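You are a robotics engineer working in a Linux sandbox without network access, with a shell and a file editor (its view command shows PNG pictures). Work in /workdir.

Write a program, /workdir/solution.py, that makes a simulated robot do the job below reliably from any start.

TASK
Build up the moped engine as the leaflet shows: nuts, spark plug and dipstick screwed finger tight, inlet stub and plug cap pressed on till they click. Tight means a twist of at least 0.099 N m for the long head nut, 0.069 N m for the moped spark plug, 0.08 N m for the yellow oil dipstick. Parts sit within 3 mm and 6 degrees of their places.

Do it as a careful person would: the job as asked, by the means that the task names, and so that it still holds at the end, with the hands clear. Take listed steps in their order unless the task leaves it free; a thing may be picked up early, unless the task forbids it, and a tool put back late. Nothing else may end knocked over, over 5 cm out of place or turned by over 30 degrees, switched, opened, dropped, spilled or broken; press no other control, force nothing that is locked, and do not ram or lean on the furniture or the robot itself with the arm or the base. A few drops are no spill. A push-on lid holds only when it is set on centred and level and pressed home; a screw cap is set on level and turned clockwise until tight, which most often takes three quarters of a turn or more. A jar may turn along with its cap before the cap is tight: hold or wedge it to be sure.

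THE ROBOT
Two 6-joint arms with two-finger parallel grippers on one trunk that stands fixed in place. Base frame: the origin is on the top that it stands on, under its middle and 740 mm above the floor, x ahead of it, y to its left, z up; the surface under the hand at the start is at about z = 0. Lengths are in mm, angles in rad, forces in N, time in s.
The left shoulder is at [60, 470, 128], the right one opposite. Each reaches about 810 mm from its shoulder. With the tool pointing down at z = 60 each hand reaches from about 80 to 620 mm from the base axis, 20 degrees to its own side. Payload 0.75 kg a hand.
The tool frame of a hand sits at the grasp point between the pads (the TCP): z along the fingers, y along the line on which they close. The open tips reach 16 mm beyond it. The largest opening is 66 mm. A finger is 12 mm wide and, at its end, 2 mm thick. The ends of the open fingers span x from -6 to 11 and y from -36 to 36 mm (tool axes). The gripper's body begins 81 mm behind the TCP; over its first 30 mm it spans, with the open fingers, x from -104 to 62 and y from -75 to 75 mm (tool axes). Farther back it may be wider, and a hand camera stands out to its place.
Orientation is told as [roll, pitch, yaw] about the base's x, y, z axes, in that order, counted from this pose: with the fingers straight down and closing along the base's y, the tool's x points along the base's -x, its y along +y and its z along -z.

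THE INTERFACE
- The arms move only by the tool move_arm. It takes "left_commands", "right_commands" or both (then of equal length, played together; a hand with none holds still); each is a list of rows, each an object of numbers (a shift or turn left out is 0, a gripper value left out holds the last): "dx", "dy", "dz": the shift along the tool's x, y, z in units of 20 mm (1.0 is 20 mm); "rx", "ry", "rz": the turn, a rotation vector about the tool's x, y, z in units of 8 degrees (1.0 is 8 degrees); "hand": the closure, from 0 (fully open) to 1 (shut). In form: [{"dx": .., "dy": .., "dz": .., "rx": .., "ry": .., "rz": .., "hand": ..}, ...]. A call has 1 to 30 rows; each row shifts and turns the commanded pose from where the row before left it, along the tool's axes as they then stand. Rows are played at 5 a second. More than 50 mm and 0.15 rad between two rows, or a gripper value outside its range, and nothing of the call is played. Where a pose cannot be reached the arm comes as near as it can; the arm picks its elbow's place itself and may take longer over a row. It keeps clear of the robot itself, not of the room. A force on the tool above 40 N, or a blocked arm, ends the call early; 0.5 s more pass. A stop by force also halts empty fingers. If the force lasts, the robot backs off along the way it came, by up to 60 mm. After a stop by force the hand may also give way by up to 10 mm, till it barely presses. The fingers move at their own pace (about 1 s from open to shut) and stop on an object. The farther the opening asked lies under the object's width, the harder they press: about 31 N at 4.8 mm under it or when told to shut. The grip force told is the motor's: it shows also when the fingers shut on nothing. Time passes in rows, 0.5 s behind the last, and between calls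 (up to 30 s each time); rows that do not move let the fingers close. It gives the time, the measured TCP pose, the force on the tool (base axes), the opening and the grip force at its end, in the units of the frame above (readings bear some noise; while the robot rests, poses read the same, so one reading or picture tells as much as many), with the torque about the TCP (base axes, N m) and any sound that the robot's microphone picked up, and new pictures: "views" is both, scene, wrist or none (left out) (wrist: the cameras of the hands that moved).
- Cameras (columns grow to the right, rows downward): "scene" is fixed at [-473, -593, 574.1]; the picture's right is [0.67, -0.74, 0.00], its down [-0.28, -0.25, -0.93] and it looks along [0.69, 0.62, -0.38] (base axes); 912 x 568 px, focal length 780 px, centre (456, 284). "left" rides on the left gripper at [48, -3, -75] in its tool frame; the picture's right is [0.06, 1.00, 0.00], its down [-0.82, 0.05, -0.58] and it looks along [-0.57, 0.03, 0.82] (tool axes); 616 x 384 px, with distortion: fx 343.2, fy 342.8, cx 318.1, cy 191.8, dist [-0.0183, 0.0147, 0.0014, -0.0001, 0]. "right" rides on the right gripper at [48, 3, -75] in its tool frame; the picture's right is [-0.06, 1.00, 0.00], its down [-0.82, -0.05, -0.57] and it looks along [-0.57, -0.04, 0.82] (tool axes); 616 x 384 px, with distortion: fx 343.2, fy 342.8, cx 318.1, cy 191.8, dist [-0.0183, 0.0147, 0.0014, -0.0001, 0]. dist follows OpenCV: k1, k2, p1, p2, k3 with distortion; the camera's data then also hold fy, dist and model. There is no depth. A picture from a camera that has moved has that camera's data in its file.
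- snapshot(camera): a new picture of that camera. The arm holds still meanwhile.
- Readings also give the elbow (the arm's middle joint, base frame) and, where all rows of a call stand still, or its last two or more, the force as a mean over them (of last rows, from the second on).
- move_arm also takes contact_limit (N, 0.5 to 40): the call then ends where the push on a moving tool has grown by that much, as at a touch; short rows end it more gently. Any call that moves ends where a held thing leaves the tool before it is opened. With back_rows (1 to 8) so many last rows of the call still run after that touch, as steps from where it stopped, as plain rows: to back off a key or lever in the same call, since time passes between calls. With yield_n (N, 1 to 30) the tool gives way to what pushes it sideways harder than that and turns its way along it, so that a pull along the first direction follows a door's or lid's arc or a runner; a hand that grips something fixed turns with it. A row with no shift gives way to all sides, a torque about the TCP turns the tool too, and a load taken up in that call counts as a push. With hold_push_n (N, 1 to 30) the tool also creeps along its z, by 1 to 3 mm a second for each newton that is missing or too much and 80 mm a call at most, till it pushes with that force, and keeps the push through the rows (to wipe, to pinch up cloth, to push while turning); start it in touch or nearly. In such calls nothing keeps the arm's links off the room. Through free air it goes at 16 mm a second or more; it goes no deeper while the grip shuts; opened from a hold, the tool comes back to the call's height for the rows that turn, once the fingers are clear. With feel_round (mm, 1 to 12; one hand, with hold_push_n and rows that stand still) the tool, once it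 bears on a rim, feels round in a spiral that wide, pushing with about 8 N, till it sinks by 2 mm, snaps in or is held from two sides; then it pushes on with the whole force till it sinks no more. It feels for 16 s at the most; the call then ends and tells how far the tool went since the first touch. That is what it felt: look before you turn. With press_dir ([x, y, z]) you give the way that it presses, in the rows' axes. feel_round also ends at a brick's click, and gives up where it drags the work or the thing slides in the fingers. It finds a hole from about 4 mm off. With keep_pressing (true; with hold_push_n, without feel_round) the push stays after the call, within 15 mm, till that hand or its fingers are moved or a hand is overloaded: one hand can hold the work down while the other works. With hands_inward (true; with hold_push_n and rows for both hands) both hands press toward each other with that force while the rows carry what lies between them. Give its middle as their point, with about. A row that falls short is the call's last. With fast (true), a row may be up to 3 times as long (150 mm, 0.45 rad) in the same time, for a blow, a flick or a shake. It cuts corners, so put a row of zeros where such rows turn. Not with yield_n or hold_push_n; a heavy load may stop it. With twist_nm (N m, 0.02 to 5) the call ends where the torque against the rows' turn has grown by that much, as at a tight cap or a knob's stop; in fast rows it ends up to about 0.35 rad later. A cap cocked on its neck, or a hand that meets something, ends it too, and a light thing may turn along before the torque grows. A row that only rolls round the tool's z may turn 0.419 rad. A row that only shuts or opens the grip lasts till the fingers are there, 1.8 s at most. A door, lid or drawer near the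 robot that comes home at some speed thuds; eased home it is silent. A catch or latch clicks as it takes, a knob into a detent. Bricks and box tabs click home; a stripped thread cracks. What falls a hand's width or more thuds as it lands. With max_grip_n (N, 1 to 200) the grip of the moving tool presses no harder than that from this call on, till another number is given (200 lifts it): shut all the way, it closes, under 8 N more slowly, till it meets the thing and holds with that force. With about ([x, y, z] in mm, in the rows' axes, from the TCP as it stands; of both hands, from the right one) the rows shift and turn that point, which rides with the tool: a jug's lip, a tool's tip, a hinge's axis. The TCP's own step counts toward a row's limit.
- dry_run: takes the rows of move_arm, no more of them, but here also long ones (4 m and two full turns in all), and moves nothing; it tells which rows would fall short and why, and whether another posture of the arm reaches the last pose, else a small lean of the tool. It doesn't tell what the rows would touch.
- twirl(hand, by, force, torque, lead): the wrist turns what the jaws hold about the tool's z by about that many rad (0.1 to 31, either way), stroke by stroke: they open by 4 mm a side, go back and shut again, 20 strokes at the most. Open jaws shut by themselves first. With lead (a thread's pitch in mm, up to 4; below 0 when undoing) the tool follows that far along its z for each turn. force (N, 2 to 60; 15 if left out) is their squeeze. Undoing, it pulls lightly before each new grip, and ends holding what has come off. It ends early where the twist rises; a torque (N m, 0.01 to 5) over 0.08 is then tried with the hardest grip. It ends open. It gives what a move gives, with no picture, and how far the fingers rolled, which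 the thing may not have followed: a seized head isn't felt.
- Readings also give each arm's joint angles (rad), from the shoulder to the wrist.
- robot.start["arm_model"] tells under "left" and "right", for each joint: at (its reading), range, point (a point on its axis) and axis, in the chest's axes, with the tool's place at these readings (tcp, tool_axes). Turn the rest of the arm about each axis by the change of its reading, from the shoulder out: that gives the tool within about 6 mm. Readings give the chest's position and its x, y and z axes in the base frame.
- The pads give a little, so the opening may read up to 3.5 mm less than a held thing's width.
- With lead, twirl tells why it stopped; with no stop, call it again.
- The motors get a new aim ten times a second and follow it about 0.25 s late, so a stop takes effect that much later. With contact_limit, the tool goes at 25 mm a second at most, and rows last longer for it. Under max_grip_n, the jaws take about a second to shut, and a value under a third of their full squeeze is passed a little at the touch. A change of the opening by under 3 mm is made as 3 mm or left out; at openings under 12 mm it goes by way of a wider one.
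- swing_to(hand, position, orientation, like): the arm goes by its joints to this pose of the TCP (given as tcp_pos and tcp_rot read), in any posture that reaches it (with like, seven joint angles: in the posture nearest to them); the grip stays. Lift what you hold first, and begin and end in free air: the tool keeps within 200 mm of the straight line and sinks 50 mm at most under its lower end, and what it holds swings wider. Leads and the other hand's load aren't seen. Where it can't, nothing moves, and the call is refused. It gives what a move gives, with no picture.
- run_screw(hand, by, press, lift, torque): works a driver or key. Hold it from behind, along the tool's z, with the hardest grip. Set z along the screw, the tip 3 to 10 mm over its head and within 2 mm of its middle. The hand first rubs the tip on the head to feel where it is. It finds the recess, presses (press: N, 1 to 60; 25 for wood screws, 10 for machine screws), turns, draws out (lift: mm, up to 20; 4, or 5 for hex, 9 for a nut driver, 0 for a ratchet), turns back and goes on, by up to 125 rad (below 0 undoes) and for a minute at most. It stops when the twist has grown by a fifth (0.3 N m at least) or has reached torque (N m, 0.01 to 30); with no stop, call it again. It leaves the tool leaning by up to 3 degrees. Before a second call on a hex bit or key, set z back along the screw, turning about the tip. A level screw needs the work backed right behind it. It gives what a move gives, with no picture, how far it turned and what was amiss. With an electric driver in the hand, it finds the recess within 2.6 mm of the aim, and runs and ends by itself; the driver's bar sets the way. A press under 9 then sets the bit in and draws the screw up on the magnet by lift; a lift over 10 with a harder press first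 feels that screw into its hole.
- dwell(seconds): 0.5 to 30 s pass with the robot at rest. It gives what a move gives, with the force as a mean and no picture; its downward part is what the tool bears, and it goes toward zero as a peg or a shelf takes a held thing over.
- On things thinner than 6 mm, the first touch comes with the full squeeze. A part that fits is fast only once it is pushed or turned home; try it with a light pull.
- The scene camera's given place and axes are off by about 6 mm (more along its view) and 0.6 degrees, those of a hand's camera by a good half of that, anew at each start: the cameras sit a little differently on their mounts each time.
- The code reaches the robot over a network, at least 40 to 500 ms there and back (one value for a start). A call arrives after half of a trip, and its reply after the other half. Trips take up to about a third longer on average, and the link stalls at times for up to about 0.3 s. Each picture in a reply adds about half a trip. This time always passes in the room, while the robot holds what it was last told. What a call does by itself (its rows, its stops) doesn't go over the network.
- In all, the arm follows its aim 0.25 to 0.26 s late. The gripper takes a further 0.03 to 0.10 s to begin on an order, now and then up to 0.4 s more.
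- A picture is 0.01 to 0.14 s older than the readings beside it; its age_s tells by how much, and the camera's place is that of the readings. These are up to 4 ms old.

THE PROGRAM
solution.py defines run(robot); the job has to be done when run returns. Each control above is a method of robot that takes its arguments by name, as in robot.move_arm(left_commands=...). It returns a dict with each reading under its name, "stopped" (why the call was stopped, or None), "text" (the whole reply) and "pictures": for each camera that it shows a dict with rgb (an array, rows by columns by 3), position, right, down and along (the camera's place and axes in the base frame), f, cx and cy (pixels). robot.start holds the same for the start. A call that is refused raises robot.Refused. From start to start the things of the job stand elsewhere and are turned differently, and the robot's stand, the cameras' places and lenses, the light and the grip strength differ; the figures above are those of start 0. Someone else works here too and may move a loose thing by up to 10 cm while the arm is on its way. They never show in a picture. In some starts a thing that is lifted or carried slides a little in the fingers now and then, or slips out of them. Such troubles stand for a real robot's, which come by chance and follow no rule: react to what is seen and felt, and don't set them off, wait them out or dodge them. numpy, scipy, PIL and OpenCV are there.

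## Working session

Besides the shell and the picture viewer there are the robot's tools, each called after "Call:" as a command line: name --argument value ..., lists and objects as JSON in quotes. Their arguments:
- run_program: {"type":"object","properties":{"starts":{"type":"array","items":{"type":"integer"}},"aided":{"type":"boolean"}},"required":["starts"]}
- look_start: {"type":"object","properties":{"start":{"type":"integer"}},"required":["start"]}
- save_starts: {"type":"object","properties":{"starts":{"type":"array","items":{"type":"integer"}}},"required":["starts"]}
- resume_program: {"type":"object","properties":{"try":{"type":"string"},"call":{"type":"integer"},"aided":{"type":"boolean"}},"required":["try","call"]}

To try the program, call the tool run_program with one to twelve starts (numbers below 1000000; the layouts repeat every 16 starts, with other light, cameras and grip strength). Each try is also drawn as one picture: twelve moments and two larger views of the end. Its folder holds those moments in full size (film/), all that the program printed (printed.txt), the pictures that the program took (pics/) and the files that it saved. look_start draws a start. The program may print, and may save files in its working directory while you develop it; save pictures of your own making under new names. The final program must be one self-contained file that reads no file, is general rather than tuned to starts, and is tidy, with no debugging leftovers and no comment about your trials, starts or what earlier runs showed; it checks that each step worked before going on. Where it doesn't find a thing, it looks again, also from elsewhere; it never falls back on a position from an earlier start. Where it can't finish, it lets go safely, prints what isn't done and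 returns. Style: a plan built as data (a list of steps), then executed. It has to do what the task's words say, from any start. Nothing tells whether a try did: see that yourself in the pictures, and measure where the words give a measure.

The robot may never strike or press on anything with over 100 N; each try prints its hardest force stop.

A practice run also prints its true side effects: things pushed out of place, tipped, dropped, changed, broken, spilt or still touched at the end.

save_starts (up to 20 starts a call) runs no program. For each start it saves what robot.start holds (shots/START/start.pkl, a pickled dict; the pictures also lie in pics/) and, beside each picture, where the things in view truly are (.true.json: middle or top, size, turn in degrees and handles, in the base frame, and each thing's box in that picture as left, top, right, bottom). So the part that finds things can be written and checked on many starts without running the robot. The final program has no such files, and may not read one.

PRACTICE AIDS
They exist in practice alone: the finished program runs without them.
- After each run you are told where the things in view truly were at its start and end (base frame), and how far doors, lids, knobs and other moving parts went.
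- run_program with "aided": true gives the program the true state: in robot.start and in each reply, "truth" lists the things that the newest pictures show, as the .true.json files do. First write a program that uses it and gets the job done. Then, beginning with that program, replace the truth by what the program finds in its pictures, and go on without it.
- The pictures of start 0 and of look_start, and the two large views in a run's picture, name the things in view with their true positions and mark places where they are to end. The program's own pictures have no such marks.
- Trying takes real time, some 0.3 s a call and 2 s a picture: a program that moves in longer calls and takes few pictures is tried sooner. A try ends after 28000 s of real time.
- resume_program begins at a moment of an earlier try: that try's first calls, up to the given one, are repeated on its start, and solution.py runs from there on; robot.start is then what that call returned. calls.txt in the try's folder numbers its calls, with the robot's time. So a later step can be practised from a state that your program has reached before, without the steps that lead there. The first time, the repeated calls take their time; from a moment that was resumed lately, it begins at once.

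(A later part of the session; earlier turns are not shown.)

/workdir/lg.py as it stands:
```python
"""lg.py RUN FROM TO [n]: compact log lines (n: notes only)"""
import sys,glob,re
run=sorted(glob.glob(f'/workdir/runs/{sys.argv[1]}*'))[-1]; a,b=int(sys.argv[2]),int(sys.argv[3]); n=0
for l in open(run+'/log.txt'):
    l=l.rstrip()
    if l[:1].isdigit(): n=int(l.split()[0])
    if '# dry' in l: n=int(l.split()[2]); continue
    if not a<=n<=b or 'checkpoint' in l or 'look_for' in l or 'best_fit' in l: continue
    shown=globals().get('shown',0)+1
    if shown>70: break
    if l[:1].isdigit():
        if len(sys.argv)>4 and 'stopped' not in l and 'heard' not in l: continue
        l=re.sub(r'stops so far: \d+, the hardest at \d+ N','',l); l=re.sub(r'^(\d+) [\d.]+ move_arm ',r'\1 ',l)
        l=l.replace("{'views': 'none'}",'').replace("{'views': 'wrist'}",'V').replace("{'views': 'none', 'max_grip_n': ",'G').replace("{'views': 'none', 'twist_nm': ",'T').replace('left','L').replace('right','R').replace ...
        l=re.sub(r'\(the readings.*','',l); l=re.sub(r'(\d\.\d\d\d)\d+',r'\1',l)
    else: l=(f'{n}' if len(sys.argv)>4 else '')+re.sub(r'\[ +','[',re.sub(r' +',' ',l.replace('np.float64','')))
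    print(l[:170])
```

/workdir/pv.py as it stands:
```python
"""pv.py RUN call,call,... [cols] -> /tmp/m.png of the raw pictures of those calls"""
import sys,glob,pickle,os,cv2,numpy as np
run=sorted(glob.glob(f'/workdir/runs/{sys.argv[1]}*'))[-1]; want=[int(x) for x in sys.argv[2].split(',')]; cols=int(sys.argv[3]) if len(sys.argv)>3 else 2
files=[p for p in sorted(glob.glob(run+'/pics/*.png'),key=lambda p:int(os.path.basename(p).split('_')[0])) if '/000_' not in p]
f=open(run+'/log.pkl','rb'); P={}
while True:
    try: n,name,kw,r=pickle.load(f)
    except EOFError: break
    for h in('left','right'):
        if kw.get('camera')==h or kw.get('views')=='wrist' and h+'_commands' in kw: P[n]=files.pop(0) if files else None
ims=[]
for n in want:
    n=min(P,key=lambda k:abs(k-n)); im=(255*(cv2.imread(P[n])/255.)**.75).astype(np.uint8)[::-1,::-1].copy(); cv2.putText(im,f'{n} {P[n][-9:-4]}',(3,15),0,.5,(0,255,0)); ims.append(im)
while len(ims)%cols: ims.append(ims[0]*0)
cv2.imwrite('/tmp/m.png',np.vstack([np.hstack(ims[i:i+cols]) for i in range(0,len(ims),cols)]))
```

Call:
run_program --starts '[8,9,10,11,12,13,14,15]' --aided true

```text
start 8: the program ran to its end; ended at 2647 s after 1177 calls; force stops 0; side effects: none; picture: runs/049_start8/film.png
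truly, at the start (base frame, mm): green base gasket middle [232.0, 424.0, 25.0], turned -71.0 degrees; cylinder barrel middle [209.0, 246.0, 35.0], turned 122.0 degrees; copper head gasket middle [336.0, 459.0, 25.0], turned -71.0 degrees; cylinder head middle [367.0, 277.0, 18.0], turned -96.0 degrees; thick head washer middle [225.0, -152.0, 22.0], turned -90.0 degrees; thick head washer middle [225.0, -192.0, 22.0], turned -90.0 degrees; thick head washer middle [225.0, -232.0, 22.0], turned -90.0 degrees; thick head washer middle [225.0, -272.0, 22.0], turned -90.0 degrees; reed valve block middle [387.0, 41.0, 23.0], turned -62.0 degrees; long head nut middle [405.0, -15.0, 7.0], turned -118.0 degrees; long head nut middle [263.0, -234.0, 19.0], turned -100.0 degrees; long head nut middle [44.0, -222.0, 7.0], turned 144.0 degrees; long head nut middle [456.0, -385.0, 7.0], turned 36.0 degrees; black inlet stub middle [170.0, -207.0, 16.0], turned 175.0 degrees; yellow oil dipstick middle [393.0, -65.0, 14.0], turned -172.0 degrees; moped spark plug middle [381.0, -240.0, 64.0], turned -90.0 degrees
truly, at the end (base frame, mm): 
block@94 gasket@130 barrel@163 gasket@193 [200] Trouble: the cylinder head is not where it was.
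[285] Trouble: the cylinder head does not get into the right hand.
[367] Trouble: the cylinder head does not get into the right hand.
[455] Trouble: the cylinder head does not get into the right hand.
[537] Trouble: the cylinder head does not get into the right hand.
[619] Trouble: the cylinder head does not get into the right hand.
[703] Trouble: the cylinder head does not get into the right hand.
[734] Trouble: the cylinder head slipped out of the fingers.
head@776 <her812 nodrag ok> <nut897 ok> <her1063 GONE 
FAILED washer 1175 False
END

start 9: the program ran to its end; ended at 2288 s after 866 calls; force stops 0; side effects: none; picture: runs/049_start9/film.png
truly, at the start (base frame, mm): green base gasket middle [304.0, 525.0, 25.0], turned -97.0 degrees; cylinder barrel middle [70.0, 163.0, 35.0], turned -14.0 degrees; copper head gasket middle [414.0, 512.0, 25.0], turned -97.0 degrees; cylinder head middle [324.0, 382.0, 18.0], turned -100.0 degrees; thick head washer middle [225.0, -52.0, 22.0], turned -90.0 degrees; thick head washer middle [225.0, -92.0, 22.0], turned -90.0 degrees; thick head washer middle [225.0, -132.0, 22.0], turned -90.0 degrees; thick head washer middle [225.0, -172.0, 22.0], turned -90.0 degrees; reed valve block middle [190.0, 92.0, 19.0], turned 172.0 degrees; long head nut middle [329.0, -42.0, 19.0], turned 51.0 degrees; long head nut middle [101.0, -134.0, 7.0], turned 19.0 degrees; long head nut middle [343.0, 7.0, 7.0], turned -86.0 degrees; long head nut middle [382.0, -16.0, 12.0], turned 96.0 degrees; black inlet stub middle [167.0, -62.0, 16.0], turned 127.0 degrees; yellow oil dipstick middle [464.0, -193.0, 14.0], turned 39.0 degrees; moped spark plug middle [381.0, -140.0, 64.0], turned -90.0 degrees
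truly, at the end (base frame, mm): cylinder barrel middle [295.0, 215.0, 137.0], turned -90.0 degrees; cylinder head middle [295.0, 205.0, 191.0], turned -90.0 degrees; thick head washer middle [126.0, -84.0, 2.0], turned -33.0 degrees; thick head washer middle [225.0, -92.0, 22.0], turned -90.0 degrees; thick head washer middle [225.0, -132.0, 22.0], turned -90.0 degrees; thick head washer middle [225.0, -172.0, 22.0], turned -90.0 degrees; reed valve block middle [295.0, 121.0, 89.0], turned -90.0 degrees; long head nut middle [329.0, -42.0, 19.0], turned 59.0 degrees; long head nut middle [126.0, 35.0, 14.0], turned -61.0 degrees; long head nut middle [343.0, 7.0, 7.0], turned -86.0 degrees; long head nut middle [382.0, -16.0, 12.0], turned 96.0 degrees; black inlet stub middle [295.0, 121.0, 112.0], turned 112.0 degrees; yellow oil dipstick middle [295.0, 59.0, 105.0], turned -60.0 degrees; moped spark plug middle [304.0, 209.0, 219.0], turned -2.0 degrees; red plug cap middle [195.0, 38.0, 10.0], turned 169.0 degrees; jet needle middle [375.0, -333.0, 44.0], turned -90.0 degrees
[46] Trouble: the fingers missed the reed block.
block@83 [114] Trouble: the inlet stub sits askew in the fingers.
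stub@187 dipstick@269 gasket@301 barrel@331 gasket@364 head@392 <her406 DRAG DRAG [498] Trouble: the fingers missed the washer.
DRAG DRAG ok> <nut604 ok> <her690 ok> <lug780 GONE 
FAILED spark plug 864 [ 17.   5. 218.]
END

start 10: the program ran to its end; ended at 2207 s after 774 calls; force stops 0; side effects: none; picture: runs/049_start10/film.png
truly, at the start (base frame, mm): green base gasket middle [323.0, 455.0, 25.0], turned -99.0 degrees; cylinder barrel middle [125.0, 165.0, 35.0], turned 146.0 degrees; copper head gasket middle [432.0, 438.0, 25.0], turned -99.0 degrees; cylinder head middle [279.0, 267.0, 18.0], turned -110.0 degrees; thick head washer middle [225.0, -152.0, 22.0], turned -90.0 degrees; thick head washer middle [225.0, -192.0, 22.0], turned -90.0 degrees; thick head washer middle [225.0, -232.0, 22.0], turned -90.0 degrees; thick head washer middle [225.0, -272.0, 22.0], turned -90.0 degrees; reed valve block middle [455.0, -338.0, 23.0], turned -53.0 degrees; long head nut middle [147.0, -6.0, 7.0], turned 144.0 degrees; long head nut middle [303.0, -122.0, 14.0], turned 93.0 degrees; long head nut middle [399.0, -98.0, 7.0], turned 46.0 degrees; long head nut middle [48.0, -68.0, 7.0], turned 2.0 degrees; black inlet stub middle [163.0, -85.0, 16.0], turned -145.0 degrees; yellow oil dipstick middle [326.0, -293.0, 26.0], turned 46.0 degrees; moped spark plug middle [381.0, -240.0, 64.0], turned -90.0 degrees
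truly, at the end (base frame, mm): 
[66] Trouble: the reed block sits askew in the fingers.
block@116 stub@158 [186] Trouble: the fingers missed the dipstick.
dipstick@262 [285] Trouble: the green base gasket does not go in.
[318] Trouble: the green base gasket does not go in.
gasket@359 barrel@390 gasket@418 head@447 <her482 DRAG nodrag [534] Trouble: no hand can get at the washer.
nodrag [539] Trouble: no hand can get at the washer.
DRAG DRAG [577] Trouble: the fingers missed the washer.

FAILED washer 579 [ 67. -26.   9.]
<nut625 ok> <her725 DRAG nodrag ok> END

start 11: the program ran to its end; ended at 2866 s after 1096 calls; force stops 1, the hardest at 40 N; side effects: none; picture: runs/049_start11/film.png
truly, at the start (base frame, mm): green base gasket middle [293.0, 399.0, 25.0], turned -83.0 degrees; cylinder barrel middle [149.0, 62.0, 35.0], turned -174.0 degrees; copper head gasket middle [402.0, 412.0, 25.0], turned -83.0 degrees; cylinder head middle [356.0, 255.0, 18.0], turned 82.0 degrees; thick head washer middle [230.0, -148.0, 22.0], turned -88.0 degrees; thick head washer middle [231.0, -188.0, 22.0], turned -88.0 degrees; thick head washer middle [232.0, -228.0, 22.0], turned -88.0 degrees; thick head washer middle [233.0, -268.0, 22.0], turned -88.0 degrees; reed valve block middle [382.0, -75.0, 23.0], turned -173.0 degrees; long head nut middle [120.0, -124.0, 7.0], turned -134.0 degrees; long head nut middle [173.0, -37.0, 7.0], turned -1.0 degrees; long head nut middle [522.0, -351.0, 7.0], turned -65.0 degrees; long head nut middle [248.0, -375.0, 7.0], turned 134.0 degrees; black inlet stub middle [323.0, -235.0, 28.0], turned -139.0 degrees; yellow oil dipstick middle [476.0, -300.0, 14.0], turned -2.0 degrees; moped spark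 plug middle [388.0, -231.0, 64.0], turned -88.0 degrees
truly, at the end (base frame, mm): 
block@81 gasket@114 [127] Trouble: the barrel is not where it was.
barrel@163 [185] Trouble: the copper head gasket does not go in.
gasket@228 head@254 <her289 nodrag ok> <nut372 ok> <her462 nodrag ok> <lug547 ok> <her669 nodrag ok> <nut745 ok> [847] Trouble: the fingers missed the washer.
<her861 DRAG DRAG [980] Trouble: the left arm was stopped in row 4 (left hand): the force on the tool passed its limit at 40 N (the readings are from after the stop); the commanded pose is now the measured one.
GONE 
FAILED washer 1094 False
END

start 12: the program ran to its end; ended at 2258 s after 1286 calls; force stops 0; side effects: none; picture: runs/049_start12/film.png
truly, at the start (base frame, mm): green base gasket middle [222.0, 535.0, 25.0], turned -75.0 degrees; cylinder barrel middle [129.0, 268.0, 35.0], turned -124.0 degrees; copper head gasket middle [328.0, 562.0, 25.0], turned -75.0 degrees; cylinder head middle [305.0, 384.0, 18.0], turned -73.0 degrees; thick head washer middle [219.0, -45.0, 22.0], turned -90.0 degrees; thick head washer middle [219.0, -85.0, 22.0], turned -90.0 degrees; thick head washer middle [219.0, -125.0, 22.0], turned -90.0 degrees; thick head washer middle [219.0, -165.0, 22.0], turned -90.0 degrees; reed valve block middle [366.0, 3.0, 14.0], turned 84.0 degrees; long head nut middle [378.0, 259.0, 12.0], turned 0.0 degrees; long head nut middle [440.0, -173.0, 7.0], turned 106.0 degrees; long head nut middle [326.0, -127.0, 19.0], turned 149.0 degrees; long head nut middle [397.0, 206.0, 7.0], turned -58.0 degrees; black inlet stub middle [308.0, 11.0, 20.0], turned 100.0 degrees; yellow oil dipstick middle [134.0, -97.0, 14.0],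 turned -137.0 degrees; moped spark plug middle [375.0, -132.0, 64.0], turned -90.0 degrees
truly, at the end (base frame, mm): cylinder barrel middle [295.0, 215.0, 137.0], turned -90.0 degrees; cylinder head middle [295.0, 205.0, 191.0], turned -90.0 degrees; thick head washer middle [106.0, 97.0, 2.0], turned -167.0 degrees; thick head washer middle [218.0, -89.0, 22.0], turned -90.0 degrees; thick head washer middle [218.0, -129.0, 22.0], turned -90.0 degrees; thick head washer middle [94.0, 49.0, 2.0], turned 134.0 degrees; reed valve block middle [295.0, 121.0, 89.0], turned -91.0 degrees; long head nut middle [179.0, 61.0, 14.0], turned 90.0 degrees; long head nut middle [325.0, -131.0, 19.0], turned 153.0 degrees; black inlet stub middle [308.0, 11.0, 20.0], turned 100.0 degrees; yellow oil dipstick middle [134.0, -97.0, 14.0], turned -137.0 degrees; moped spark plug middle [254.0, 14.0, 34.0], turned -88.0 degrees; red plug cap middle [138.0, -1.0, 10.0], turned 54.0 degrees; jet needle middle [375.0, -333.0, 44.0], turned -90.0 degrees; float chamber lid middle [237.0, -392.0, 32.0], turned -90.0 degrees; black carburettor top middle [290.0, -445.0, 32.0], turned -90.0 degrees
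block@80 gasket@111 [126] Trouble: the barrel is not where it was.
barrel@161 gasket@189 head@220 <her234 nodrag ok> <nut308 ok> <her455 ok> [579] Trouble: the spark plug has slid in the fingers.
[658] Trouble: the fingers missed the spark plug.
[716] Trouble: the spark plug slipped out of the fingers.
<lug751 
FAILED spark plug 751 False
[883] Trouble: the washer does not get into the right hand.
[1018] Trouble: the washer does not get into the right hand.
[1150] Trouble: the washer does not get into the right hand.
[1284] Trouble: the washer does not get into the right hand.

FAILED washer 1284 [-199. -152.   12.]
END

start 13: the program ran to its end; ended at 2155 s after 1037 calls; force stops 3, the hardest at 45 N; side effects: none; picture: runs/049_start13/film.png
truly, at the start (base frame, mm): green base gasket middle [220.0, 435.0, 25.0], turned -90.0 degrees; cylinder barrel middle [110.0, 302.0, 35.0], turned -118.0 degrees; copper head gasket middle [330.0, 436.0, 25.0], turned -90.0 degrees; cylinder head middle [258.0, 276.0, 18.0], turned 20.0 degrees; thick head washer middle [225.0, -152.0, 22.0], turned -90.0 degrees; thick head washer middle [225.0, -192.0, 22.0], turned -90.0 degrees; thick head washer middle [225.0, -232.0, 22.0], turned -90.0 degrees; thick head washer middle [225.0, -272.0, 22.0], turned -90.0 degrees; reed valve block middle [135.0, -54.0, 23.0], turned -178.0 degrees; long head nut middle [112.0, 133.0, 7.0], turned -11.0 degrees; long head nut middle [191.0, -105.0, 7.0], turned 4.0 degrees; long head nut middle [306.0, -164.0, 19.0], turned 19.0 degrees; long head nut middle [59.0, -97.0, 7.0], turned 129.0 degrees; black inlet stub middle [315.0, -102.0, 16.0], turned 131.0 degrees; yellow oil dipstick middle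 [212.0, -329.0, 26.0], turned 133.0 degrees; moped spark plug middle [381.0, -240.0, 64.0], turned -90.0 degrees
truly, at the end (base frame, mm): cylinder barrel middle [295.0, 115.0, 137.0], turned -90.0 degrees; cylinder head middle [295.0, 105.0, 191.0], turned -90.0 degrees; thick head washer middle [225.0, -152.0, 22.0], turned -90.0 degrees; thick head washer middle [293.0, 135.0, 187.0], turned -37.0 degrees; thick head washer middle [225.0, -232.0, 22.0], turned -90.0 degrees; thick head washer middle [225.0, -272.0, 22.0], turned -90.0 degrees; reed valve block middle [295.0, 21.0, 89.0], turned -90.0 degrees; long head nut middle [112.0, 133.0, 7.0], turned -11.0 degrees; long head nut middle [191.0, -105.0, 7.0], turned 4.0 degrees; long head nut middle [294.0, 75.0, 192.0], turned -74.0 degrees; long head nut middle [59.0, -97.0, 7.0], turned 129.0 degrees; black inlet stub middle [295.0, 21.0, 112.0], turned -47.0 degrees; yellow oil dipstick middle [295.0, -41.0, 105.0], turned 61.0 degrees; moped spark plug middle [381.0, -240.0, 64.0], turned -90.0 degrees; red plug cap middle [449.0, -233.0, 10.0], turned -164.0 degrees; jet needle middle [375.0, -433.0, 44.0], turned -90.0 degrees
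block@99 stub@148 [221] Trouble: the dipstick sits askew in the fingers.
[263] Trouble: the dipstick slipped out of the fingers.
[289] Trouble: the dipstick is not where it was.
[415] Trouble: the right arm was stopped in row 1 (right hand): the force on the tool passed its limit at 40 N (the readings are from after the stop); the commanded pose is now the measured one.
dipstick@416 gasket@450 barrel@486 gasket@515 head@545 <her582 DRAG DRAG [637] Trouble: the left arm was stopped in row 4 (left hand): the force on the tool passed its limit at 45 N (the readings are from after the stop); the commanded pose is now the measured one.
DRAG DRAG [676] Trouble: the left arm was stopped in row 4 (left hand): the force on the tool passed its limit at 40 N (the readings are from after the stop); the commanded pose is now the measured one.
DRAG DRAG [711] Trouble: the fingers missed the washer.

FAILED washer 712 [ -1.  26. 187.]
<nut760 GONE 
FAILED head nut 1034 [ -1. -33. 192.]
END

start 14: the program ran to its end; ended at 2309 s after 1848 calls; force stops 0; side effects: none; picture: runs/049_start14/film.png
truly, at the start (base frame, mm): green base gasket middle [257.0, 549.0, 25.0], turned -95.0 degrees; cylinder barrel middle [96.0, 252.0, 35.0], turned -79.0 degrees; copper head gasket middle [367.0, 540.0, 25.0], turned -95.0 degrees; cylinder head middle [261.0, 375.0, 18.0], turned -2.0 degrees; thick head washer middle [196.0, -26.0, 22.0], turned -88.0 degrees; thick head washer middle [198.0, -65.0, 22.0], turned -88.0 degrees; thick head washer middle [199.0, -105.0, 22.0], turned -88.0 degrees; thick head washer middle [201.0, -145.0, 22.0], turned -88.0 degrees; reed valve block middle [299.0, -241.0, 23.0], turned 93.0 degrees; long head nut middle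 [232.0, -127.0, 19.0], turned 92.0 degrees; long head nut middle [143.0, 88.0, 7.0], turned -26.0 degrees; long head nut middle [355.0, 130.0, 15.0], turned 54.0 degrees; long head nut middle [110.0, -280.0, 7.0], turned -41.0 degrees; black inlet stub middle [292.0, -67.0, 28.0], turned -52.0 degrees; yellow oil dipstick middle [360.0, 26.0, 22.0], turned -12.0 degrees; moped spark plug middle [356.0, -108.0, 64.0], turned -88.0 degrees
truly, at the end (base frame, mm): cylinder barrel middle [295.0, 215.0, 137.0], turned -90.0 degrees; cylinder head middle [295.0, 205.0, 191.0], turned -90.0 degrees; thick head washer middle [100.0, 37.0, 2.0], turned 64.0 degrees; thick head washer middle [199.0, -106.0, 22.0], turned -88.0 degrees; thick head washer middle [201.0, -146.0, 22.0], turned -88.0 degrees; long head nut middle [232.0, -127.0, 19.0], turned 96.0 degrees; long head nut middle [102.0, -94.0, 14.0], turned 1.0 degrees; long head nut middle [110.0, -280.0, 7.0], turned -41.0 degrees; black inlet stub middle [292.0, -67.0, 28.0], turned -52.0 degrees; moped spark plug middle [78.0, 97.0, 34.0], turned -59.0 degrees; red plug cap middle [411.0, -63.0, 9.0], turned -47.0 degrees; jet needle middle [375.0, -333.0, 44.0], turned -90.0 degrees; float chamber lid middle [237.0, -392.0, 32.0], turned -90.0 degrees; black carburettor top middle [290.0, -445.0, 32.0], turned -90.0 degrees; brass float middle [302.0, -345.0, 38.0], turned -90.0 degrees; slide spring middle [375.0, -393.0, 35.0], turned -90.0 degrees
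block@104 gasket@136 barrel@177 gasket@206 head@239 <her254 nodrag ok> <nut342 ok> <her443 nodrag [480] Trouble: the fingers missed the washer.
DRAG DRAG ok> [838] Trouble: the spark plug does not get into the right hand.
[1175] Trouble: the spark plug does not get into the right hand.
[1507] Trouble: the spark plug does not get into the right hand.
[1846] Trouble: the spark plug does not get into the right hand.

FAILED spark plug 1846 [-222. -106.   41.]
END

start 15: the program ran to its end; ended at 2252 s after 881 calls; force stops 0; side effects: none; picture: runs/049_start15/film.png
truly, at the start (base frame, mm): green base gasket middle [294.0, 490.0, 25.0], turned -104.0 degrees; cylinder barrel middle [212.0, 313.0, 35.0], turned 114.0 degrees; copper head gasket middle [401.0, 463.0, 25.0], turned -104.0 degrees; cylinder head middle [363.0, 325.0, 18.0], turned -93.0 degrees; thick head washer middle [225.0, -102.0, 22.0], turned -90.0 degrees; thick head washer middle [225.0, -142.0, 22.0], turned -90.0 degrees; thick head washer middle [225.0, -182.0, 22.0], turned -90.0 degrees; reed valve block middle [448.0, -265.0, 23.0], turned 170.0 degrees; long head nut middle [122.0, -29.0, 7.0], turned 168.0 degrees; long head nut middle [156.0, -91.0, 7.0], turned 47.0 degrees; long head nut middle [160.0, 70.0, 7.0], turned -144.0 degrees; long head nut middle [158.0, -372.0, 7.0], turned -102.0 degrees; black inlet stub middle [274.0, -249.0, 28.0], turned -73.0 degrees; yellow oil dipstick middle [358.0, -26.0, 22.0], turned -93.0 degrees; moped spark plug middle [381.0, -190.0, 64.0], turned -90.0 degrees; red plug cap middle [168.0, -266.0, 10.0], turned 170.0 degrees
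truly, at the end (base frame, mm): cylinder barrel middle [295.0, 165.0, 137.0], turned -90.0 degrees; cylinder head middle [296.0, 155.0, 191.0], turned -90.0 degrees; thick head washer middle [173.0, 3.0, 2.0], turned 38.0 degrees; thick head washer middle [225.0, -142.0, 22.0], turned -90.0 degrees; thick head washer middle [225.0, -182.0, 22.0], turned -90.0 degrees; reed valve block middle [295.0, 71.0, 89.0], turned 90.0 degrees; long head nut middle [122.0, -29.0, 7.0], turned 168.0 degrees; long head nut middle [156.0, -91.0, 7.0], turned 46.0 degrees; long head nut middle [126.0, 72.0, 14.0], turned -119.0 degrees; long head nut middle [158.0, -372.0, 7.0], turned -102.0 degrees; black inlet stub middle [274.0, -249.0, 28.0], turned -73.0 degrees; moped spark plug middle [381.0, -190.0, 64.0], turned -90.0 degrees; red plug cap middle [168.0, -266.0, 10.0], turned 170.0 degrees; jet needle middle [375.0, -383.0, 44.0], turned -90.0 degrees; brass float middle [302.0, -395.0, 38.0], turned -90.0 degrees; float chamber lid middle [237.0, -442.0, 32.0], turned -90.0 degrees
block@125 gasket@176 barrel@212 [227] Trouble: the copper head gasket slipped out of the fingers.
[309] Trouble: the copper head gasket slipped out of the fingers.
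[351] Trouble: the copper head gasket slipped out of the fingers.
gasket@395 head@430 <her477 DRAG nodrag ok> <nut609 [733] Trouble: the head nut does not get into the right hand.
ok> <her783 [844] Trouble: the washer slipped out of the fingers.
ok> END
```

```bash
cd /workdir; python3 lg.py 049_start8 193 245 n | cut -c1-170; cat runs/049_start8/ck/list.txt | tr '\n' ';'
```

```text
193 # sits True [0. 1.1 -1.5] False
193 # pick cylinder head [366. 279. 18.] ((-0.0), 'left', 'z', 18, 'd', 4, 'open', 43, 'tilt', 1) 0.0s
197 # sight cylinder head 2 88 [366. 279. 18.] -> [([365.0, 279.0, 18.0], 0), ([365.0, 279.0, 18.0], 0)] 2s TRUE [[367, 277, 18]]
197 # pick cylinder head [365. 279. 18.] ((-0.0), 'left', 'z', 18, 'd', 4, 'open', 43, 'tilt', 0) 0.0s
200 # bring TROUBLE the cylinder head is not where it was
200 # Trouble: the cylinder head is not where it was.
200 # pick cylinder head [365. 279. 18.] ((-2.0), 'left', 'z', 18, 'd', 4, 'open', 43, 'tilt', 0) 0.0s
204 # sight cylinder head 2 88 [365. 279. 18.] -> [([292.0, 237.0, 18.0], 0)] 1s TRUE [[293, 235, 18], [367, 277, 18]]
204 # pick cylinder head [292. 237. 18.] ((-5.7), 'left', 'z', 18, 'd', 4, 'open', 43, 'tilt', 32) 0.0s
212 # held moved [0.4 -0.4 0.2] [0.1 -0.1 0. ] off plan [1.3 -0.4 -0.5] [0.1 -0.1 0. ] q0.56
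214 # held moved [-0. 0. 0.] [0. 0. -0.] off plan [1.2 -0.3 -0.5] [0.1 -0.1 -0. ] q0.57
217 # pick cylinder head [294. 236. 18.] ((-4.7), 'left', 'z', 18, 'd', 4, 'open', 43, 'tilt', 32) 0.0s
221 # sight cylinder head 2 88 [294. 236. 18.] -> [([294.0, 236.0, 18.0], 0), ([294.0, 236.0, 18.0], 0)] 2s TRUE [[295, 235, 18], [293, 236, 28], [309, 234, 42], [367, 27
221 # pick cylinder head [294. 236. 18.] ((-4.7), 'left', 'z', 18, 'd', 4, 'open', 43, 'tilt', 32) 0.0s
229 # held moved [0.4 -0.4 0. ] [0.1 -0.1 0. ] off plan [0.5 -0.4 -1.2] [0.1 -0.1 0. ] q0.57
231 # held moved [-0. -0. -0.] [0. 0.1 -0. ] off plan [0.4 -0.4 -1.2] [0.1 -0. -0. ] q0.57
234 # pick cylinder head [293. 236. 18.] ((-4.7), 'left', 'z', 18, 'd', 4, 'open', 43, 'tilt', 32) 0.0s
238 # sight cylinder head 2 88 [293. 236. 18.] -> [([292.0, 236.0, 18.0], 0), ([292.0, 236.0, 18.0], 0)] 2s TRUE [[293, 235, 18], [292, 235, 29], [311, 233, 42], [367, 27
238 # pick cylinder head [292. 236. 18.] ((-4.7), 'left', 'z', 18, 'd', 4, 'open', 43, 'tilt', 32) 0.0s
245 # held moved [0.5 -0.4 0.3] [0.1 -0.2 -0.2] off plan [1.2 -0.4 -1.4] [0.1 -0.3 -0.2] q0.55
30 survey;68 brought reed block;94 mounted reed block;112 brought green base gasket;130 mounted green base gasket;143 brought barrel;163 mounted barrel;174 brought copper head gasket;193 mounted copper head gasket;759 brought cylinder head;776 mounted cylinder head;809 brought washer;812 dropped washer;849 brought washer;894 brought head nut;897 dropped head nut;1043 brought head nut;1060 brought washer;1063 dropped washer;
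```

```bash
cd /workdir && python3 lg.py 049_start14 520 700 n | grep -E 'pick|Trouble' | cut -c1-150 | head -14; echo; python3 lg.py 049_start12 752 830 n | grep -E 'pick|Trouble' | cut -c1-150 | head -14; echo;  python3 lg.py 049_start15 609 770 n | grep -E 'pick|Trouble' | cut -c1-150 | head -18
```

```text
530 # pick washer [104. 36. 4.] ((-2.0), 'left', 'z', -3, 'd', 4, 'open', 29, 'tilt', 0) 1.1s
536 # pick washer [102. 36. 1.] ((-2.0), 'left', 'z', -3, 'd', 4, 'open', 29, 'tilt', 0) 1.4s
550 # pick spark plug [356. -111. 64.] ((-3.0), 'right', 'z', 40, 'd', 4, 'open', 24, 'tilt', 1) 0.1s
556 # pick spark plug [356. -111. 64.] ((-3.0), 'right', 'z', 40, 'd', 4, 'open', 24, 'tilt', 0) 0.1s
592 # pick spark plug [79. 98. 33.] ((-3.8), 'right', 'z', 40, 'd', 4, 'open', 24, 'tilt', 0) 15.2s
621 # pick spark plug [79. 98. 33.] ((-3.8), 'right', 'z', 40, 'd', 4, 'open', 24, 'tilt', 0) 14.2s
659 # pick spark plug [80. 96. 33.] ((-3.6), 'right', 'z', 40, 'd', 4, 'open', 24, 'tilt', 0) 13.8s
688 # pick spark plug [80. 95. 33.] ((-3.5), 'right', 'z', 40, 'd', 4, 'open', 24, 'tilt', 0) 14.4s

753 # pick washer [216. -165. 21.] ((-3.0), 'right', 'z', -3, 'd', 4, 'open', 29, 'tilt', 0) 0.0s
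753 # pick washer [216. -125. 21.] ((-3.0), 'right', 'z', -3, 'd', 4, 'open', 29, 'tilt', 1) 0.0s
753 # pick washer [216. -85. 20.] ((-3.0), 'right', 'z', -3, 'd', 4, 'open', 29, 'tilt', 4) 0.0s
753 # pick washer [103. 95. 1.] ((-5.0), 'left', 'z', -3, 'd', 4, 'open', 29, 'tilt', 0) 0.1s
753 # pick washer [216. -165. 21.] ((-3.0), 'right', 'z', -3, 'd', 4, 'open', 29, 'tilt', 0) 0.0s
753 # pick washer [216. -125. 21.] ((-3.0), 'right', 'z', -3, 'd', 4, 'open', 29, 'tilt', 1) 0.0s
753 # pick washer [216. -85. 20.] ((-3.0), 'right', 'z', -3, 'd', 4, 'open', 29, 'tilt', 4) 0.0s
753 # pick washer [103. 95. 1.] ((-5.0), 'left', 'z', -3, 'd', 4, 'open', 29, 'tilt', 0) 0.1s
753 # pick washer [216. -165. 21.] ((-3.0), 'right', 'z', -3, 'd', 4, 'open', 29, 'tilt', 0) 0.0s
757 # pick washer [214. -169. 21.] ((-3.0), 'right', 'z', -3, 'd', 4, 'open', 29, 'tilt', 0) 0.0s
770 # pick washer [92. 49. 7.] ((-3.0), 'right', 'z', -3, 'd', 4, 'open', 29, 'tilt', 0) 1.1s
778 # pick washer [92. 48. 1.] ((-5.0), 'right', 'z', -3, 'd', 4, 'open', 25, 'tilt', 0) 1.0s
794 # pick washer [93. 49. 1.] ((-5.0), 'right', 'z', -3, 'd', 4, 'open', 29, 'tilt', 0) 1.0s
802 # pick washer [92. 48. 1.] ((-5.0), 'right', 'z', -3, 'd', 4, 'open', 29, 'tilt', 0) 1.5s

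609 # Trouble: dropped.
637 # Trouble: the head nut does not sit on its seat.
637 # pick head nut [257. 278. 7.] ((-11.0), 'left', 'z', 4, 'd', 4, 'open', 26, 'tilt', 12) 0.3s
641 # pick head nut [257. 278. 7.] ((-10.9), 'left', 'z', 4, 'd', 4, 'open', 26, 'tilt', 12) 0.3s
656 # pick head nut [130. 72. 10.] ((-4.1), 'right', 'z', 4, 'd', 7, 'open', 26, 'tilt', 12) 0.2s
662 # pick head nut [130. 72. 7.] ((-4.0), 'right', 'z', 4, 'd', 5.5, 'open', 26, 'tilt', 0) 0.1s
677 # pick head nut [142. 73. 7.] ((-4.0), 'right', 'z', 4, 'd', 5.5, 'open', 26, 'tilt', 0) 0.1s
681 # pick head nut [142. 72. 7.] ((-4.0), 'right', 'z', 4, 'd', 5.5, 'open', 26, 'tilt', 0) 0.1s
```

```bash
cd /workdir && grep -h '# dry' runs/049_start*/log.txt | sed -E 's/^ *# dry [0-9]+ //; s/[0-9.]+/N/g' | cut -c1-200 | sort | uniq -c | sort -rn | head -12; awk '/^56[0-9] |^57[0-2] |# dry 57[0-2]|# dry 56[0-9]/' runs/049_start14/log.txt | cut -c1-230
```

```text
    292 left hand would fall short: row N, N, N, N (row N: the arm would meet the other arm; short by N mm and N rad; no clear posture reaches the last pose from here; it does with the tool turned
    216 left hand would fall short: row N, N, N, N (row N: the arm would meet the other arm; short by N mm and N rad; no clear posture reaches the last pose from here)
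     86 left hand would fall short: row N, N (row N: the arm would meet the robot's body; short by N mm and N rad; no clear posture reaches the last pose from here)
     62 left hand would fall short: row N, N, N, N (row N: the arm would meet the other arm; short by N mm and N rad; no clear posture reaches the last pose from here; it does with the tool turned 
     57 left hand would fall short: row N, N, N, N, N, N, N (row N: the arm would meet the other arm; short by N mm and N rad; no clear posture reaches the last pose from here)
     49 left hand would fall short: row N, N, N, N, N, N (row N: the arm would meet the other arm; short by N mm and N rad; no clear posture reaches the last pose from here; it does with the too
     40 left hand would fall short: row N, N, N, N, N (row N: the arm would meet the other arm; short by N mm and N rad; no clear posture reaches the last pose from here; it does with the tool tur
     39 left hand would fall short: row N, N, N, N (row N: the arm would meet the other arm; short by N mm and N rad; no clear posture reaches the last pose from here; it does with the tool turned b
     36 left hand would fall short: row N, N, N, N, N (row N: the arm would meet the other arm; short by N mm and N rad; no clear posture reaches the last pose from here)
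     35 left hand would fall short: row N, N, N, N, N, N (row N: the arm would meet the other arm; short by N mm and N rad; no clear posture reaches the last pose from here)
     34 left hand would fall short: row N, N, N, N, N, N, N (row N: the arm would meet the other arm; short by N mm and N rad; no clear posture reaches the last pose from here; it does with the 
     31 left hand would fall short: row N, N, N, N, N (row N: the arm would meet the other arm; short by N mm and N rad; no clear posture reaches the last pose from here; it does with the tool tu
560 1449.8 move_arm right 3 {'views': 'none'} [354.7, -105.5, 105.2] [0.7, 0.6, 1.9] [-0.04, 0.01, -0.03] 24.8 0.0 
561 1451.0 move_arm right 2 {'views': 'none'} [353.2, -105.7, 103.2] [-0.3, 0.7, 0.3] [0.0, -0.04, -0.01] 24.8 0.0 
562 1452.3 move_arm right 3 {'views': 'none'} [353.9, -104.7, 91.4] [0.1, 0.6, 1.6] [0.0, 0.07, 0.02] 24.8 0.0 
563 1453.9 move_arm right 2 {'views': 'none', 'max_grip_n': 200} [354.0, -105.1, 90.9] [0.3, -0.6, 3.7] [0.07, 0.04, 0.01] 10.1 26.6 
564 1456.0 move_arm right 7 {'views': 'wrist'} [354.1, -105.6, 118.5] [0.5, 0.5, -2.8] [0.02, -0.03, -0.02] 10.1 26.8 
566 1461.2 move_arm right 19 {'views': 'wrist'} [72.6, 102.6, 79.3] [-0.8, -0.4, 1.1] [-0.07, 0.05, -0.05] 10.1 26.8 
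567 1463.2 move_arm right 5 {'views': 'none'} [73.3, 101.8, 64.9] [-0.1, 0.8, 6.4] [-0.15, 0.07, 0.03] 10.1 27.0 
568 1464.9 move_arm right 2 {'views': 'none', 'max_grip_n': 200} [73.7, 101.2, 64.9] [-0.8, -5.6, -0.8] [0.05, 0.0, -0.01] 21.2 0.0 
569 1466.5 move_arm right 4 {'views': 'none'} [73.8, 101.6, 97.4] [0.5, -5.7, -2.1] [0.04, -0.04, -0.03] 21.2 0.0 
  # dry 570 left hand would fall short: row 27, 28, 29, 30 (row 27: the arm would meet the other arm; short by 25.0 mm and 0.087 rad; no clear posture reaches the last pose from here; it does with the tool turned
  # dry 571 left hand would fall short: row 27, 28, 29, 30 (row 27: the arm would meet the other arm; short by 25.0 mm and 0.07 rad; no clear posture reaches the last pose from here)
  # dry 572 left hand would fall short: row 27, 28, 29, 30 (row 27: the arm would meet the other arm; short by 25.0 mm and 0.105 rad; no clear posture reaches the last pose from here)
```

```bash
cd /workdir && python3 lg.py 049_start15 212 228 | cut -c1-170; python3 lg.py 049_start15 229 395 n | grep -v -E 'fit (look_for|refit)' | cut -c1-150 | head -50
```

```text
212 L 23 V [266.9 192.5 251.5] [2.5 -3.1 1.3] [0.03 0.0 0.05] 30.6 0.0
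 # sits True [0.2 0.4 -0.4] False
 # pick copper head gasket [409. 458. 25.] ((-0.0), 'left', 'z', -3, 'd', 4, 'open', 66, 'tilt', 1) 0.0s
214 L 15 V [375.2 481.2 116.5] [-2.8 -0.6 -0.5] [0.02 0.04 0.03] 30.6 0.0
216 L 22 V [418.3 490.8 119.9] [-3.4 -0.5 0.5] [0.03 -0.04 0.03] 30.6 0.0
 # sight copper head gasket 2 73 [409. 458. 25.] -> [([408.0, 458.0, 25.0], 0), ([408.0, 458.0, 25.0], 0)] 0s TRUE [[401, 463, 25]]
 # pick copper head gasket [408. 458. 25.] ((-0.0), 'left', 'z', -3, 'd', 4, 'open', 66, 'tilt', 0) 0.0s
217 L 2 G200} [418.8 490.9 120.0] [-1.8 -0.5 -0.2] [0.03 0.02 0.05] 65.7 0.0
219 L 26 V [403.6 466.0 66.5] [2.0 0.4 -0.9] [0.02 -0.02 -0.05] 65.7 0.0
220 L 3  [404.2 464.4 49.7] [0.8 0.0 0.8] [0.01 0.0 0.0] 65.7 0.1
221 L 2  [402.7 464.7 48.1] [1.0 -0.3 0.3] [-0.02 -0.01 -0.01] 65.7 0.1
222 L 3  [405.2 463.9 37.0] [0.8 -0.4 1.3] [0.04 0.04 0.03] 65.7 0.1
223 L 2 G200} [405.0 463.6 36.7] [-0.6 0.4 4.8] [0.1 -0.06 0.05] 60.9 33.1
224 L 7 V [406.6 463.9 68.5] [-0.3 -0.5 -2.5] [0.0 -0.05 0.0] 60.9 32.4
 # held moved [0.1 0.4 -0.1] [-0. -0.5 0.1] off plan [2. 0.4 0.5] [-0. -0.1 0.1] q0.59
226 L 22 V [224.5 166.6 281.4] [-0.7 0.8 -0.7] [-0.01 -0.01 0.0] 0.0 18.4 stopped in row 13 (L hand): the held thing L the tool; the commanded pose is now the measured on
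227 510.3 swing_to L 0 {'hand': 'L' 'like': [1.1 -0.012 0.0 1.408 -0.044 1.778 -0.433]} [224.4 166.8 281.5] [-0.6 2.4 -2.0] [0.04 -0.03 -0.02] 0.0 18.1
 # Trouble: the copper head gasket slipped out of the fingers.
228 L 2 G200} [224.2 166.5 281.7] [-1.3 2.6 -2.8] [0.01 -0.04 -0.08] 9.9 0.0
 # pick copper head gasket [220. 162. 271.] None 0.0s
238 # sight copper head gasket 4 70 [220. 162. 271.] -> [] 7s TRUE [[139, -165, 1], [139, -165, 5], [402, 464, 57], [401, 463, 25]]
251 # sight copper head gasket 8 130 [220. 162. 271.] -> [] 11s TRUE [[139, -165, 1], [139, -165, 5], [402, 464, 57], [401, 463, 25]]
265 # sight copper head gasket 12 200 [220. 162. 271.] -> [] 18s TRUE [[139, -165, 1], [139, -165, 5], [402, 464, 57], [401, 463, 25]]
278 # sight copper head gasket 16 300 [220. 162. 271.] -> [] 59s TRUE [[139, -165, 1], [139, -165, 5], [402, 464, 57], [401, 463, 25]]
291 # sight copper head gasket 20 450 [220. 162. 271.] -> [([138.0, -167.0, 1.0], 0)] 80s TRUE [[139, -165, 1], [139, -165, 5], [402, 464, 57], [401, 
297 # sight copper head gasket 3 73 [138. -167. 1.] -> [([139.0, -168.0, 1.0], 0), ([139.0, -168.0, 1.0], 0)] 2s TRUE [[139, -165, 1], [139, -165, 5],
297 # pick copper head gasket [139. -168. 1.] ((-5.0), 'right', 'z', -3, 'd', 4, 'open', 66, 'tilt', 0) 0.0s
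306 # held moved [-0.8 -0.1 0.1] [0.3 -0.5 0.1] off plan [-0.6 -0.1 3.1] [0.3 -0.3 0.1] q0.61
308 R 24 V [86.7 97.6 94.8] [-0.2 1.6 1.2] [-0.03 0.0 -0.04] 0.0 23.1 stopped in row 16 (R hand): the held thing L the tool; the commanded pose is now
309 # bring TROUBLE the copper head gasket slipped out of the fingers
309 # Trouble: the copper head gasket slipped out of the fingers.
310 # pick copper head gasket [92. 92. 78.] None 0.0s
324 # sight copper head gasket 4 70 [92. 92. 78.] -> [([77.0, 59.0, 1.0], 0)] 7s TRUE [[74, 61, 1], [140, -165, 33], [139, -165, 1], [139, -165, 5], [
```

```bash
cd /workdir && grep -n 'GASKET_HOLDS =' -A1 src_bak_ctx1[2-5]/65_grips.py | cut -c1-260; grep -n 'squeeze' src_bak_ctx14/80_hands.py src_bak_ctx15/80_hands.py | cut -c1-200; python3 lg.py 049_start15 298 395 | grep -v -E 'sight|pick|fit (look_for|refit)' | awk '!/V \[/ || /60\.|59\.|61\.|stopped/' | cut -c1-150 | head -70
```

```text
298 R 2 G200} [104.6 -144.8 94.3] [-0.7 -2.0 0.2] [0.06 -0.06 0.07] 66.0 0.1
301 R 3  [137.0 -158.4 26.0] [0.1 -0.1 0.9] [0.07 0.01 0.03] 66.0 0.0
302 R 3  [136.3 -158.6 17.2] [0.4 0.7 1.3] [-0.02 0.02 0.03] 66.0 0.0
303 R 2  [136.2 -158.7 16.9] [-0.7 -4.1 6.5] [0.09 0.2 0.07] 65.7 0.0
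304 R 2  [136.1 -158.6 16.8] [0.0 -2.0 13.7] [-0.02 0.44 0.14] 65.7 0.1
305 R 2 G200} [137.9 -158.7 16.8] [0.0 -1.3 10.6] [-0.15 -0.11 0.0] 60.9 32.9
306 R 7 V [138.2 -158.1 49.1] [0.6 -0.1 -1.9] [0.05 -0.09 -0.01] 60.9 32.7
 # held moved [-0.8 -0.1 0.1] [0.3 -0.5 0.1] off plan [-0.6 -0.1 3.1] [0.3 -0.3 0.1] q0.61
308 R 24 V [86.7 97.6 94.8] [-0.2 1.6 1.2] [-0.03 0.0 -0.04] 0.0 23.1 stopped in row 16 (R hand): the held thing L the tool; the commanded pose is now
309 842.3 swing_to R 0 {'hand': 'R' 'like': [1.52 0.784 0.0 0.801 0.012 1.484 0.974]} [86.8 98.0 94.6] [-0.4 2.4 0.6] [-0.03 0.0 0.0] 0.0 23.0
 # bring TROUBLE the copper head gasket slipped out of the fingers
 # Trouble: the copper head gasket slipped out of the fingers.
310 R 2 G200} [87.0 98.6 94.2] [-0.8 2.2 0.8] [-0.03 0.01 -0.02] 9.9 0.0
312 R 20  [273.4 -394.8 288.8] [-2.0 -0.2 -2.1] [0.06 -0.04 -0.01] 9.9 0.0
314 L 30  [213.0 136.1 215.8] [-1.4 4.1 -1.3] [0.0 -0.08 0.05] 9.9 0.0
319 L 30  [262.8 404.5 285.9] [-1.7 0.7 -1.8] [0.0 -0.03 -0.02] 9.9 0.1
320 L 3  [266.0 408.7 286.6] [-1.5 0.1 -1.8] [0.01 -0.01 -0.05] 9.9 0.1
326 R 28  [271.7 -396.5 291.5] [-0.2 0.5 -2.1] [0.05 0.01 0.02] 9.9 0.1
335 L 2 G200} [98.4 35.9 96.7] [0.0 2.5 0.1] [0.0 0.01 0.0] 65.4 0.1
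337 L 30  [224.2 315.6 236.6] [-0.2 -0.2 -1.7] [-0.05 0.02 -0.02] 65.4 0.1
338 L 30  [89.8 67.5 42.4] [0.9 -0.5 2.2] [0.02 0.02 0.0] 65.4 0.1
340 L 3  [86.7 69.0 24.3] [-0.2 -1.1 1.8] [0.05 -0.04 -0.06] 65.4 0.1
341 L 3  [86.0 68.9 15.6] [0.3 -1.3 1.6] [0.07 0.0 -0.02] 65.4 0.0
342 L 2  [86.0 69.6 13.9] [0.5 -1.5 0.9] [0.0 -0.02 -0.02] 65.4 0.1
343 L 2  [85.9 68.4 14.7] [0.1 2.8 -0.2] [-0.05 -0.04 0.04] 65.4 0.1
344 L 2  [86.0 67.5 14.4] [0.2 0.4 7.4] [0.09 0.25 -0.1] 65.4 0.0
345 L 2 G200} [84.5 68.2 13.9] [-0.3 0.3 7.4] [-0.04 0.04 -0.06] 60.6 32.4
346 L 7 V [84.4 69.4 43.6] [0.1 0.6 -2.3] [-0.04 -0.01 0.01] 60.9 33.6
 # held moved [1.1 0.3 1. ] [0.1 -0.1 1.6] off plan [0.1 0.3 4. ] [0.1 -0.4 1.6] q0.61
348 L 20 V [277.3 76.4 270.4] [-1.9 3.5 -2.9] [-0.04 -0.08 0.05] 60.9 33.1
350 L 18 V [267.6 86.7 264.0] [0.5 -1.9 1.2] [0.03 0.05 0.03] 0.0 23.0 stopped in row 4 (L hand): the held thing L the tool; the commanded pose is now
351 956.2 swing_to L 0 {'hand': 'L' 'like': [1.098 0.326 0.0 1.007 -0.051 1.85 0.576]} [267.4 87.2 264.1] [0.2 1.5 -1.1] [0.0 -0.05 -0.01] 0.0 22.8
 # Trouble: the copper head gasket slipped out of the fingers.
352 L 2 G200} [267.4 87.1 264.1] [0.3 -1.1 0.8] [0.0 0.01 0.03] 9.9 0.1
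354 L 30  [240.0 85.5 274.8] [1.2 -3.9 1.4] [0.01 0.03 0.06] 9.9 0.1
357 L 30  [260.1 371.6 286.3] [3.1 -0.8 1.8] [-0.01 0.0 -0.05] 9.9 0.0
358 L 19 V [258.2 126.3 259.0] [-1.7 3.4 -1.4] [-0.02 -0.04 -0.06] 9.9 0.0
362 L 30  [212.2 64.5 300.0] [1.1 -3.5 2.2] [0.0 0.05 0.06] 9.9 0.0
370 L 2 G200} [169.7 143.9 103.3] [-0.4 2.6 -0.6] [-0.02 0.01 0.0] 66.0 0.1
372 L 30  [175.8 151.3 88.8] [0.2 -0.5 1.4] [-0.03 -0.04 0.03] 66.0 0.0
373 L 22 V [186.3 160.7 46.7] [-1.0 -0.1 1.1] [0.01 0.0 0.03] 66.0 0.1
374 L 3  [189.5 160.6 29.4] [0.3 -1.4 0.3] [0.01 -0.01 0.04] 66.0 0.0
375 L 3  [190.4 160.7 16.5] [0.1 -1.6 1.9] [0.04 -0.01 0.0] 66.0 0.0
376 L 2 G200} [190.4 161.3 16.3] [0.0 -0.3 2.1] [-0.03 -0.05 -0.04] 60.9 33.0
377 L 7 V [186.4 160.9 46.5] [-1.3 -0.5 -1.6] [0.0 -0.03 -0.02] 60.9 32.7
 # held moved [1.2 0.3 0.8] [0.2 0.2 0.3] off plan [0.8 0.3 1.1] [0.2 0.1 0.3] q0.61
379 L 23 V [219.4 156.8 237.1] [0.1 0.2 -2.4] [-0.03 -0.03 -0.1] 60.9 32.7grep: src_bak_ctx1[2-5]/65_grips.py: No such file or directory
grep: src_bak_ctx14/80_hands.py: No such file or directory
grep: src_bak_ctx15/80_hands.py: No such file or directory
```

```bash
cd /workdir && python3 pv.py 049_start15 224,306,348,384 2
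```

```text
(no output)
```

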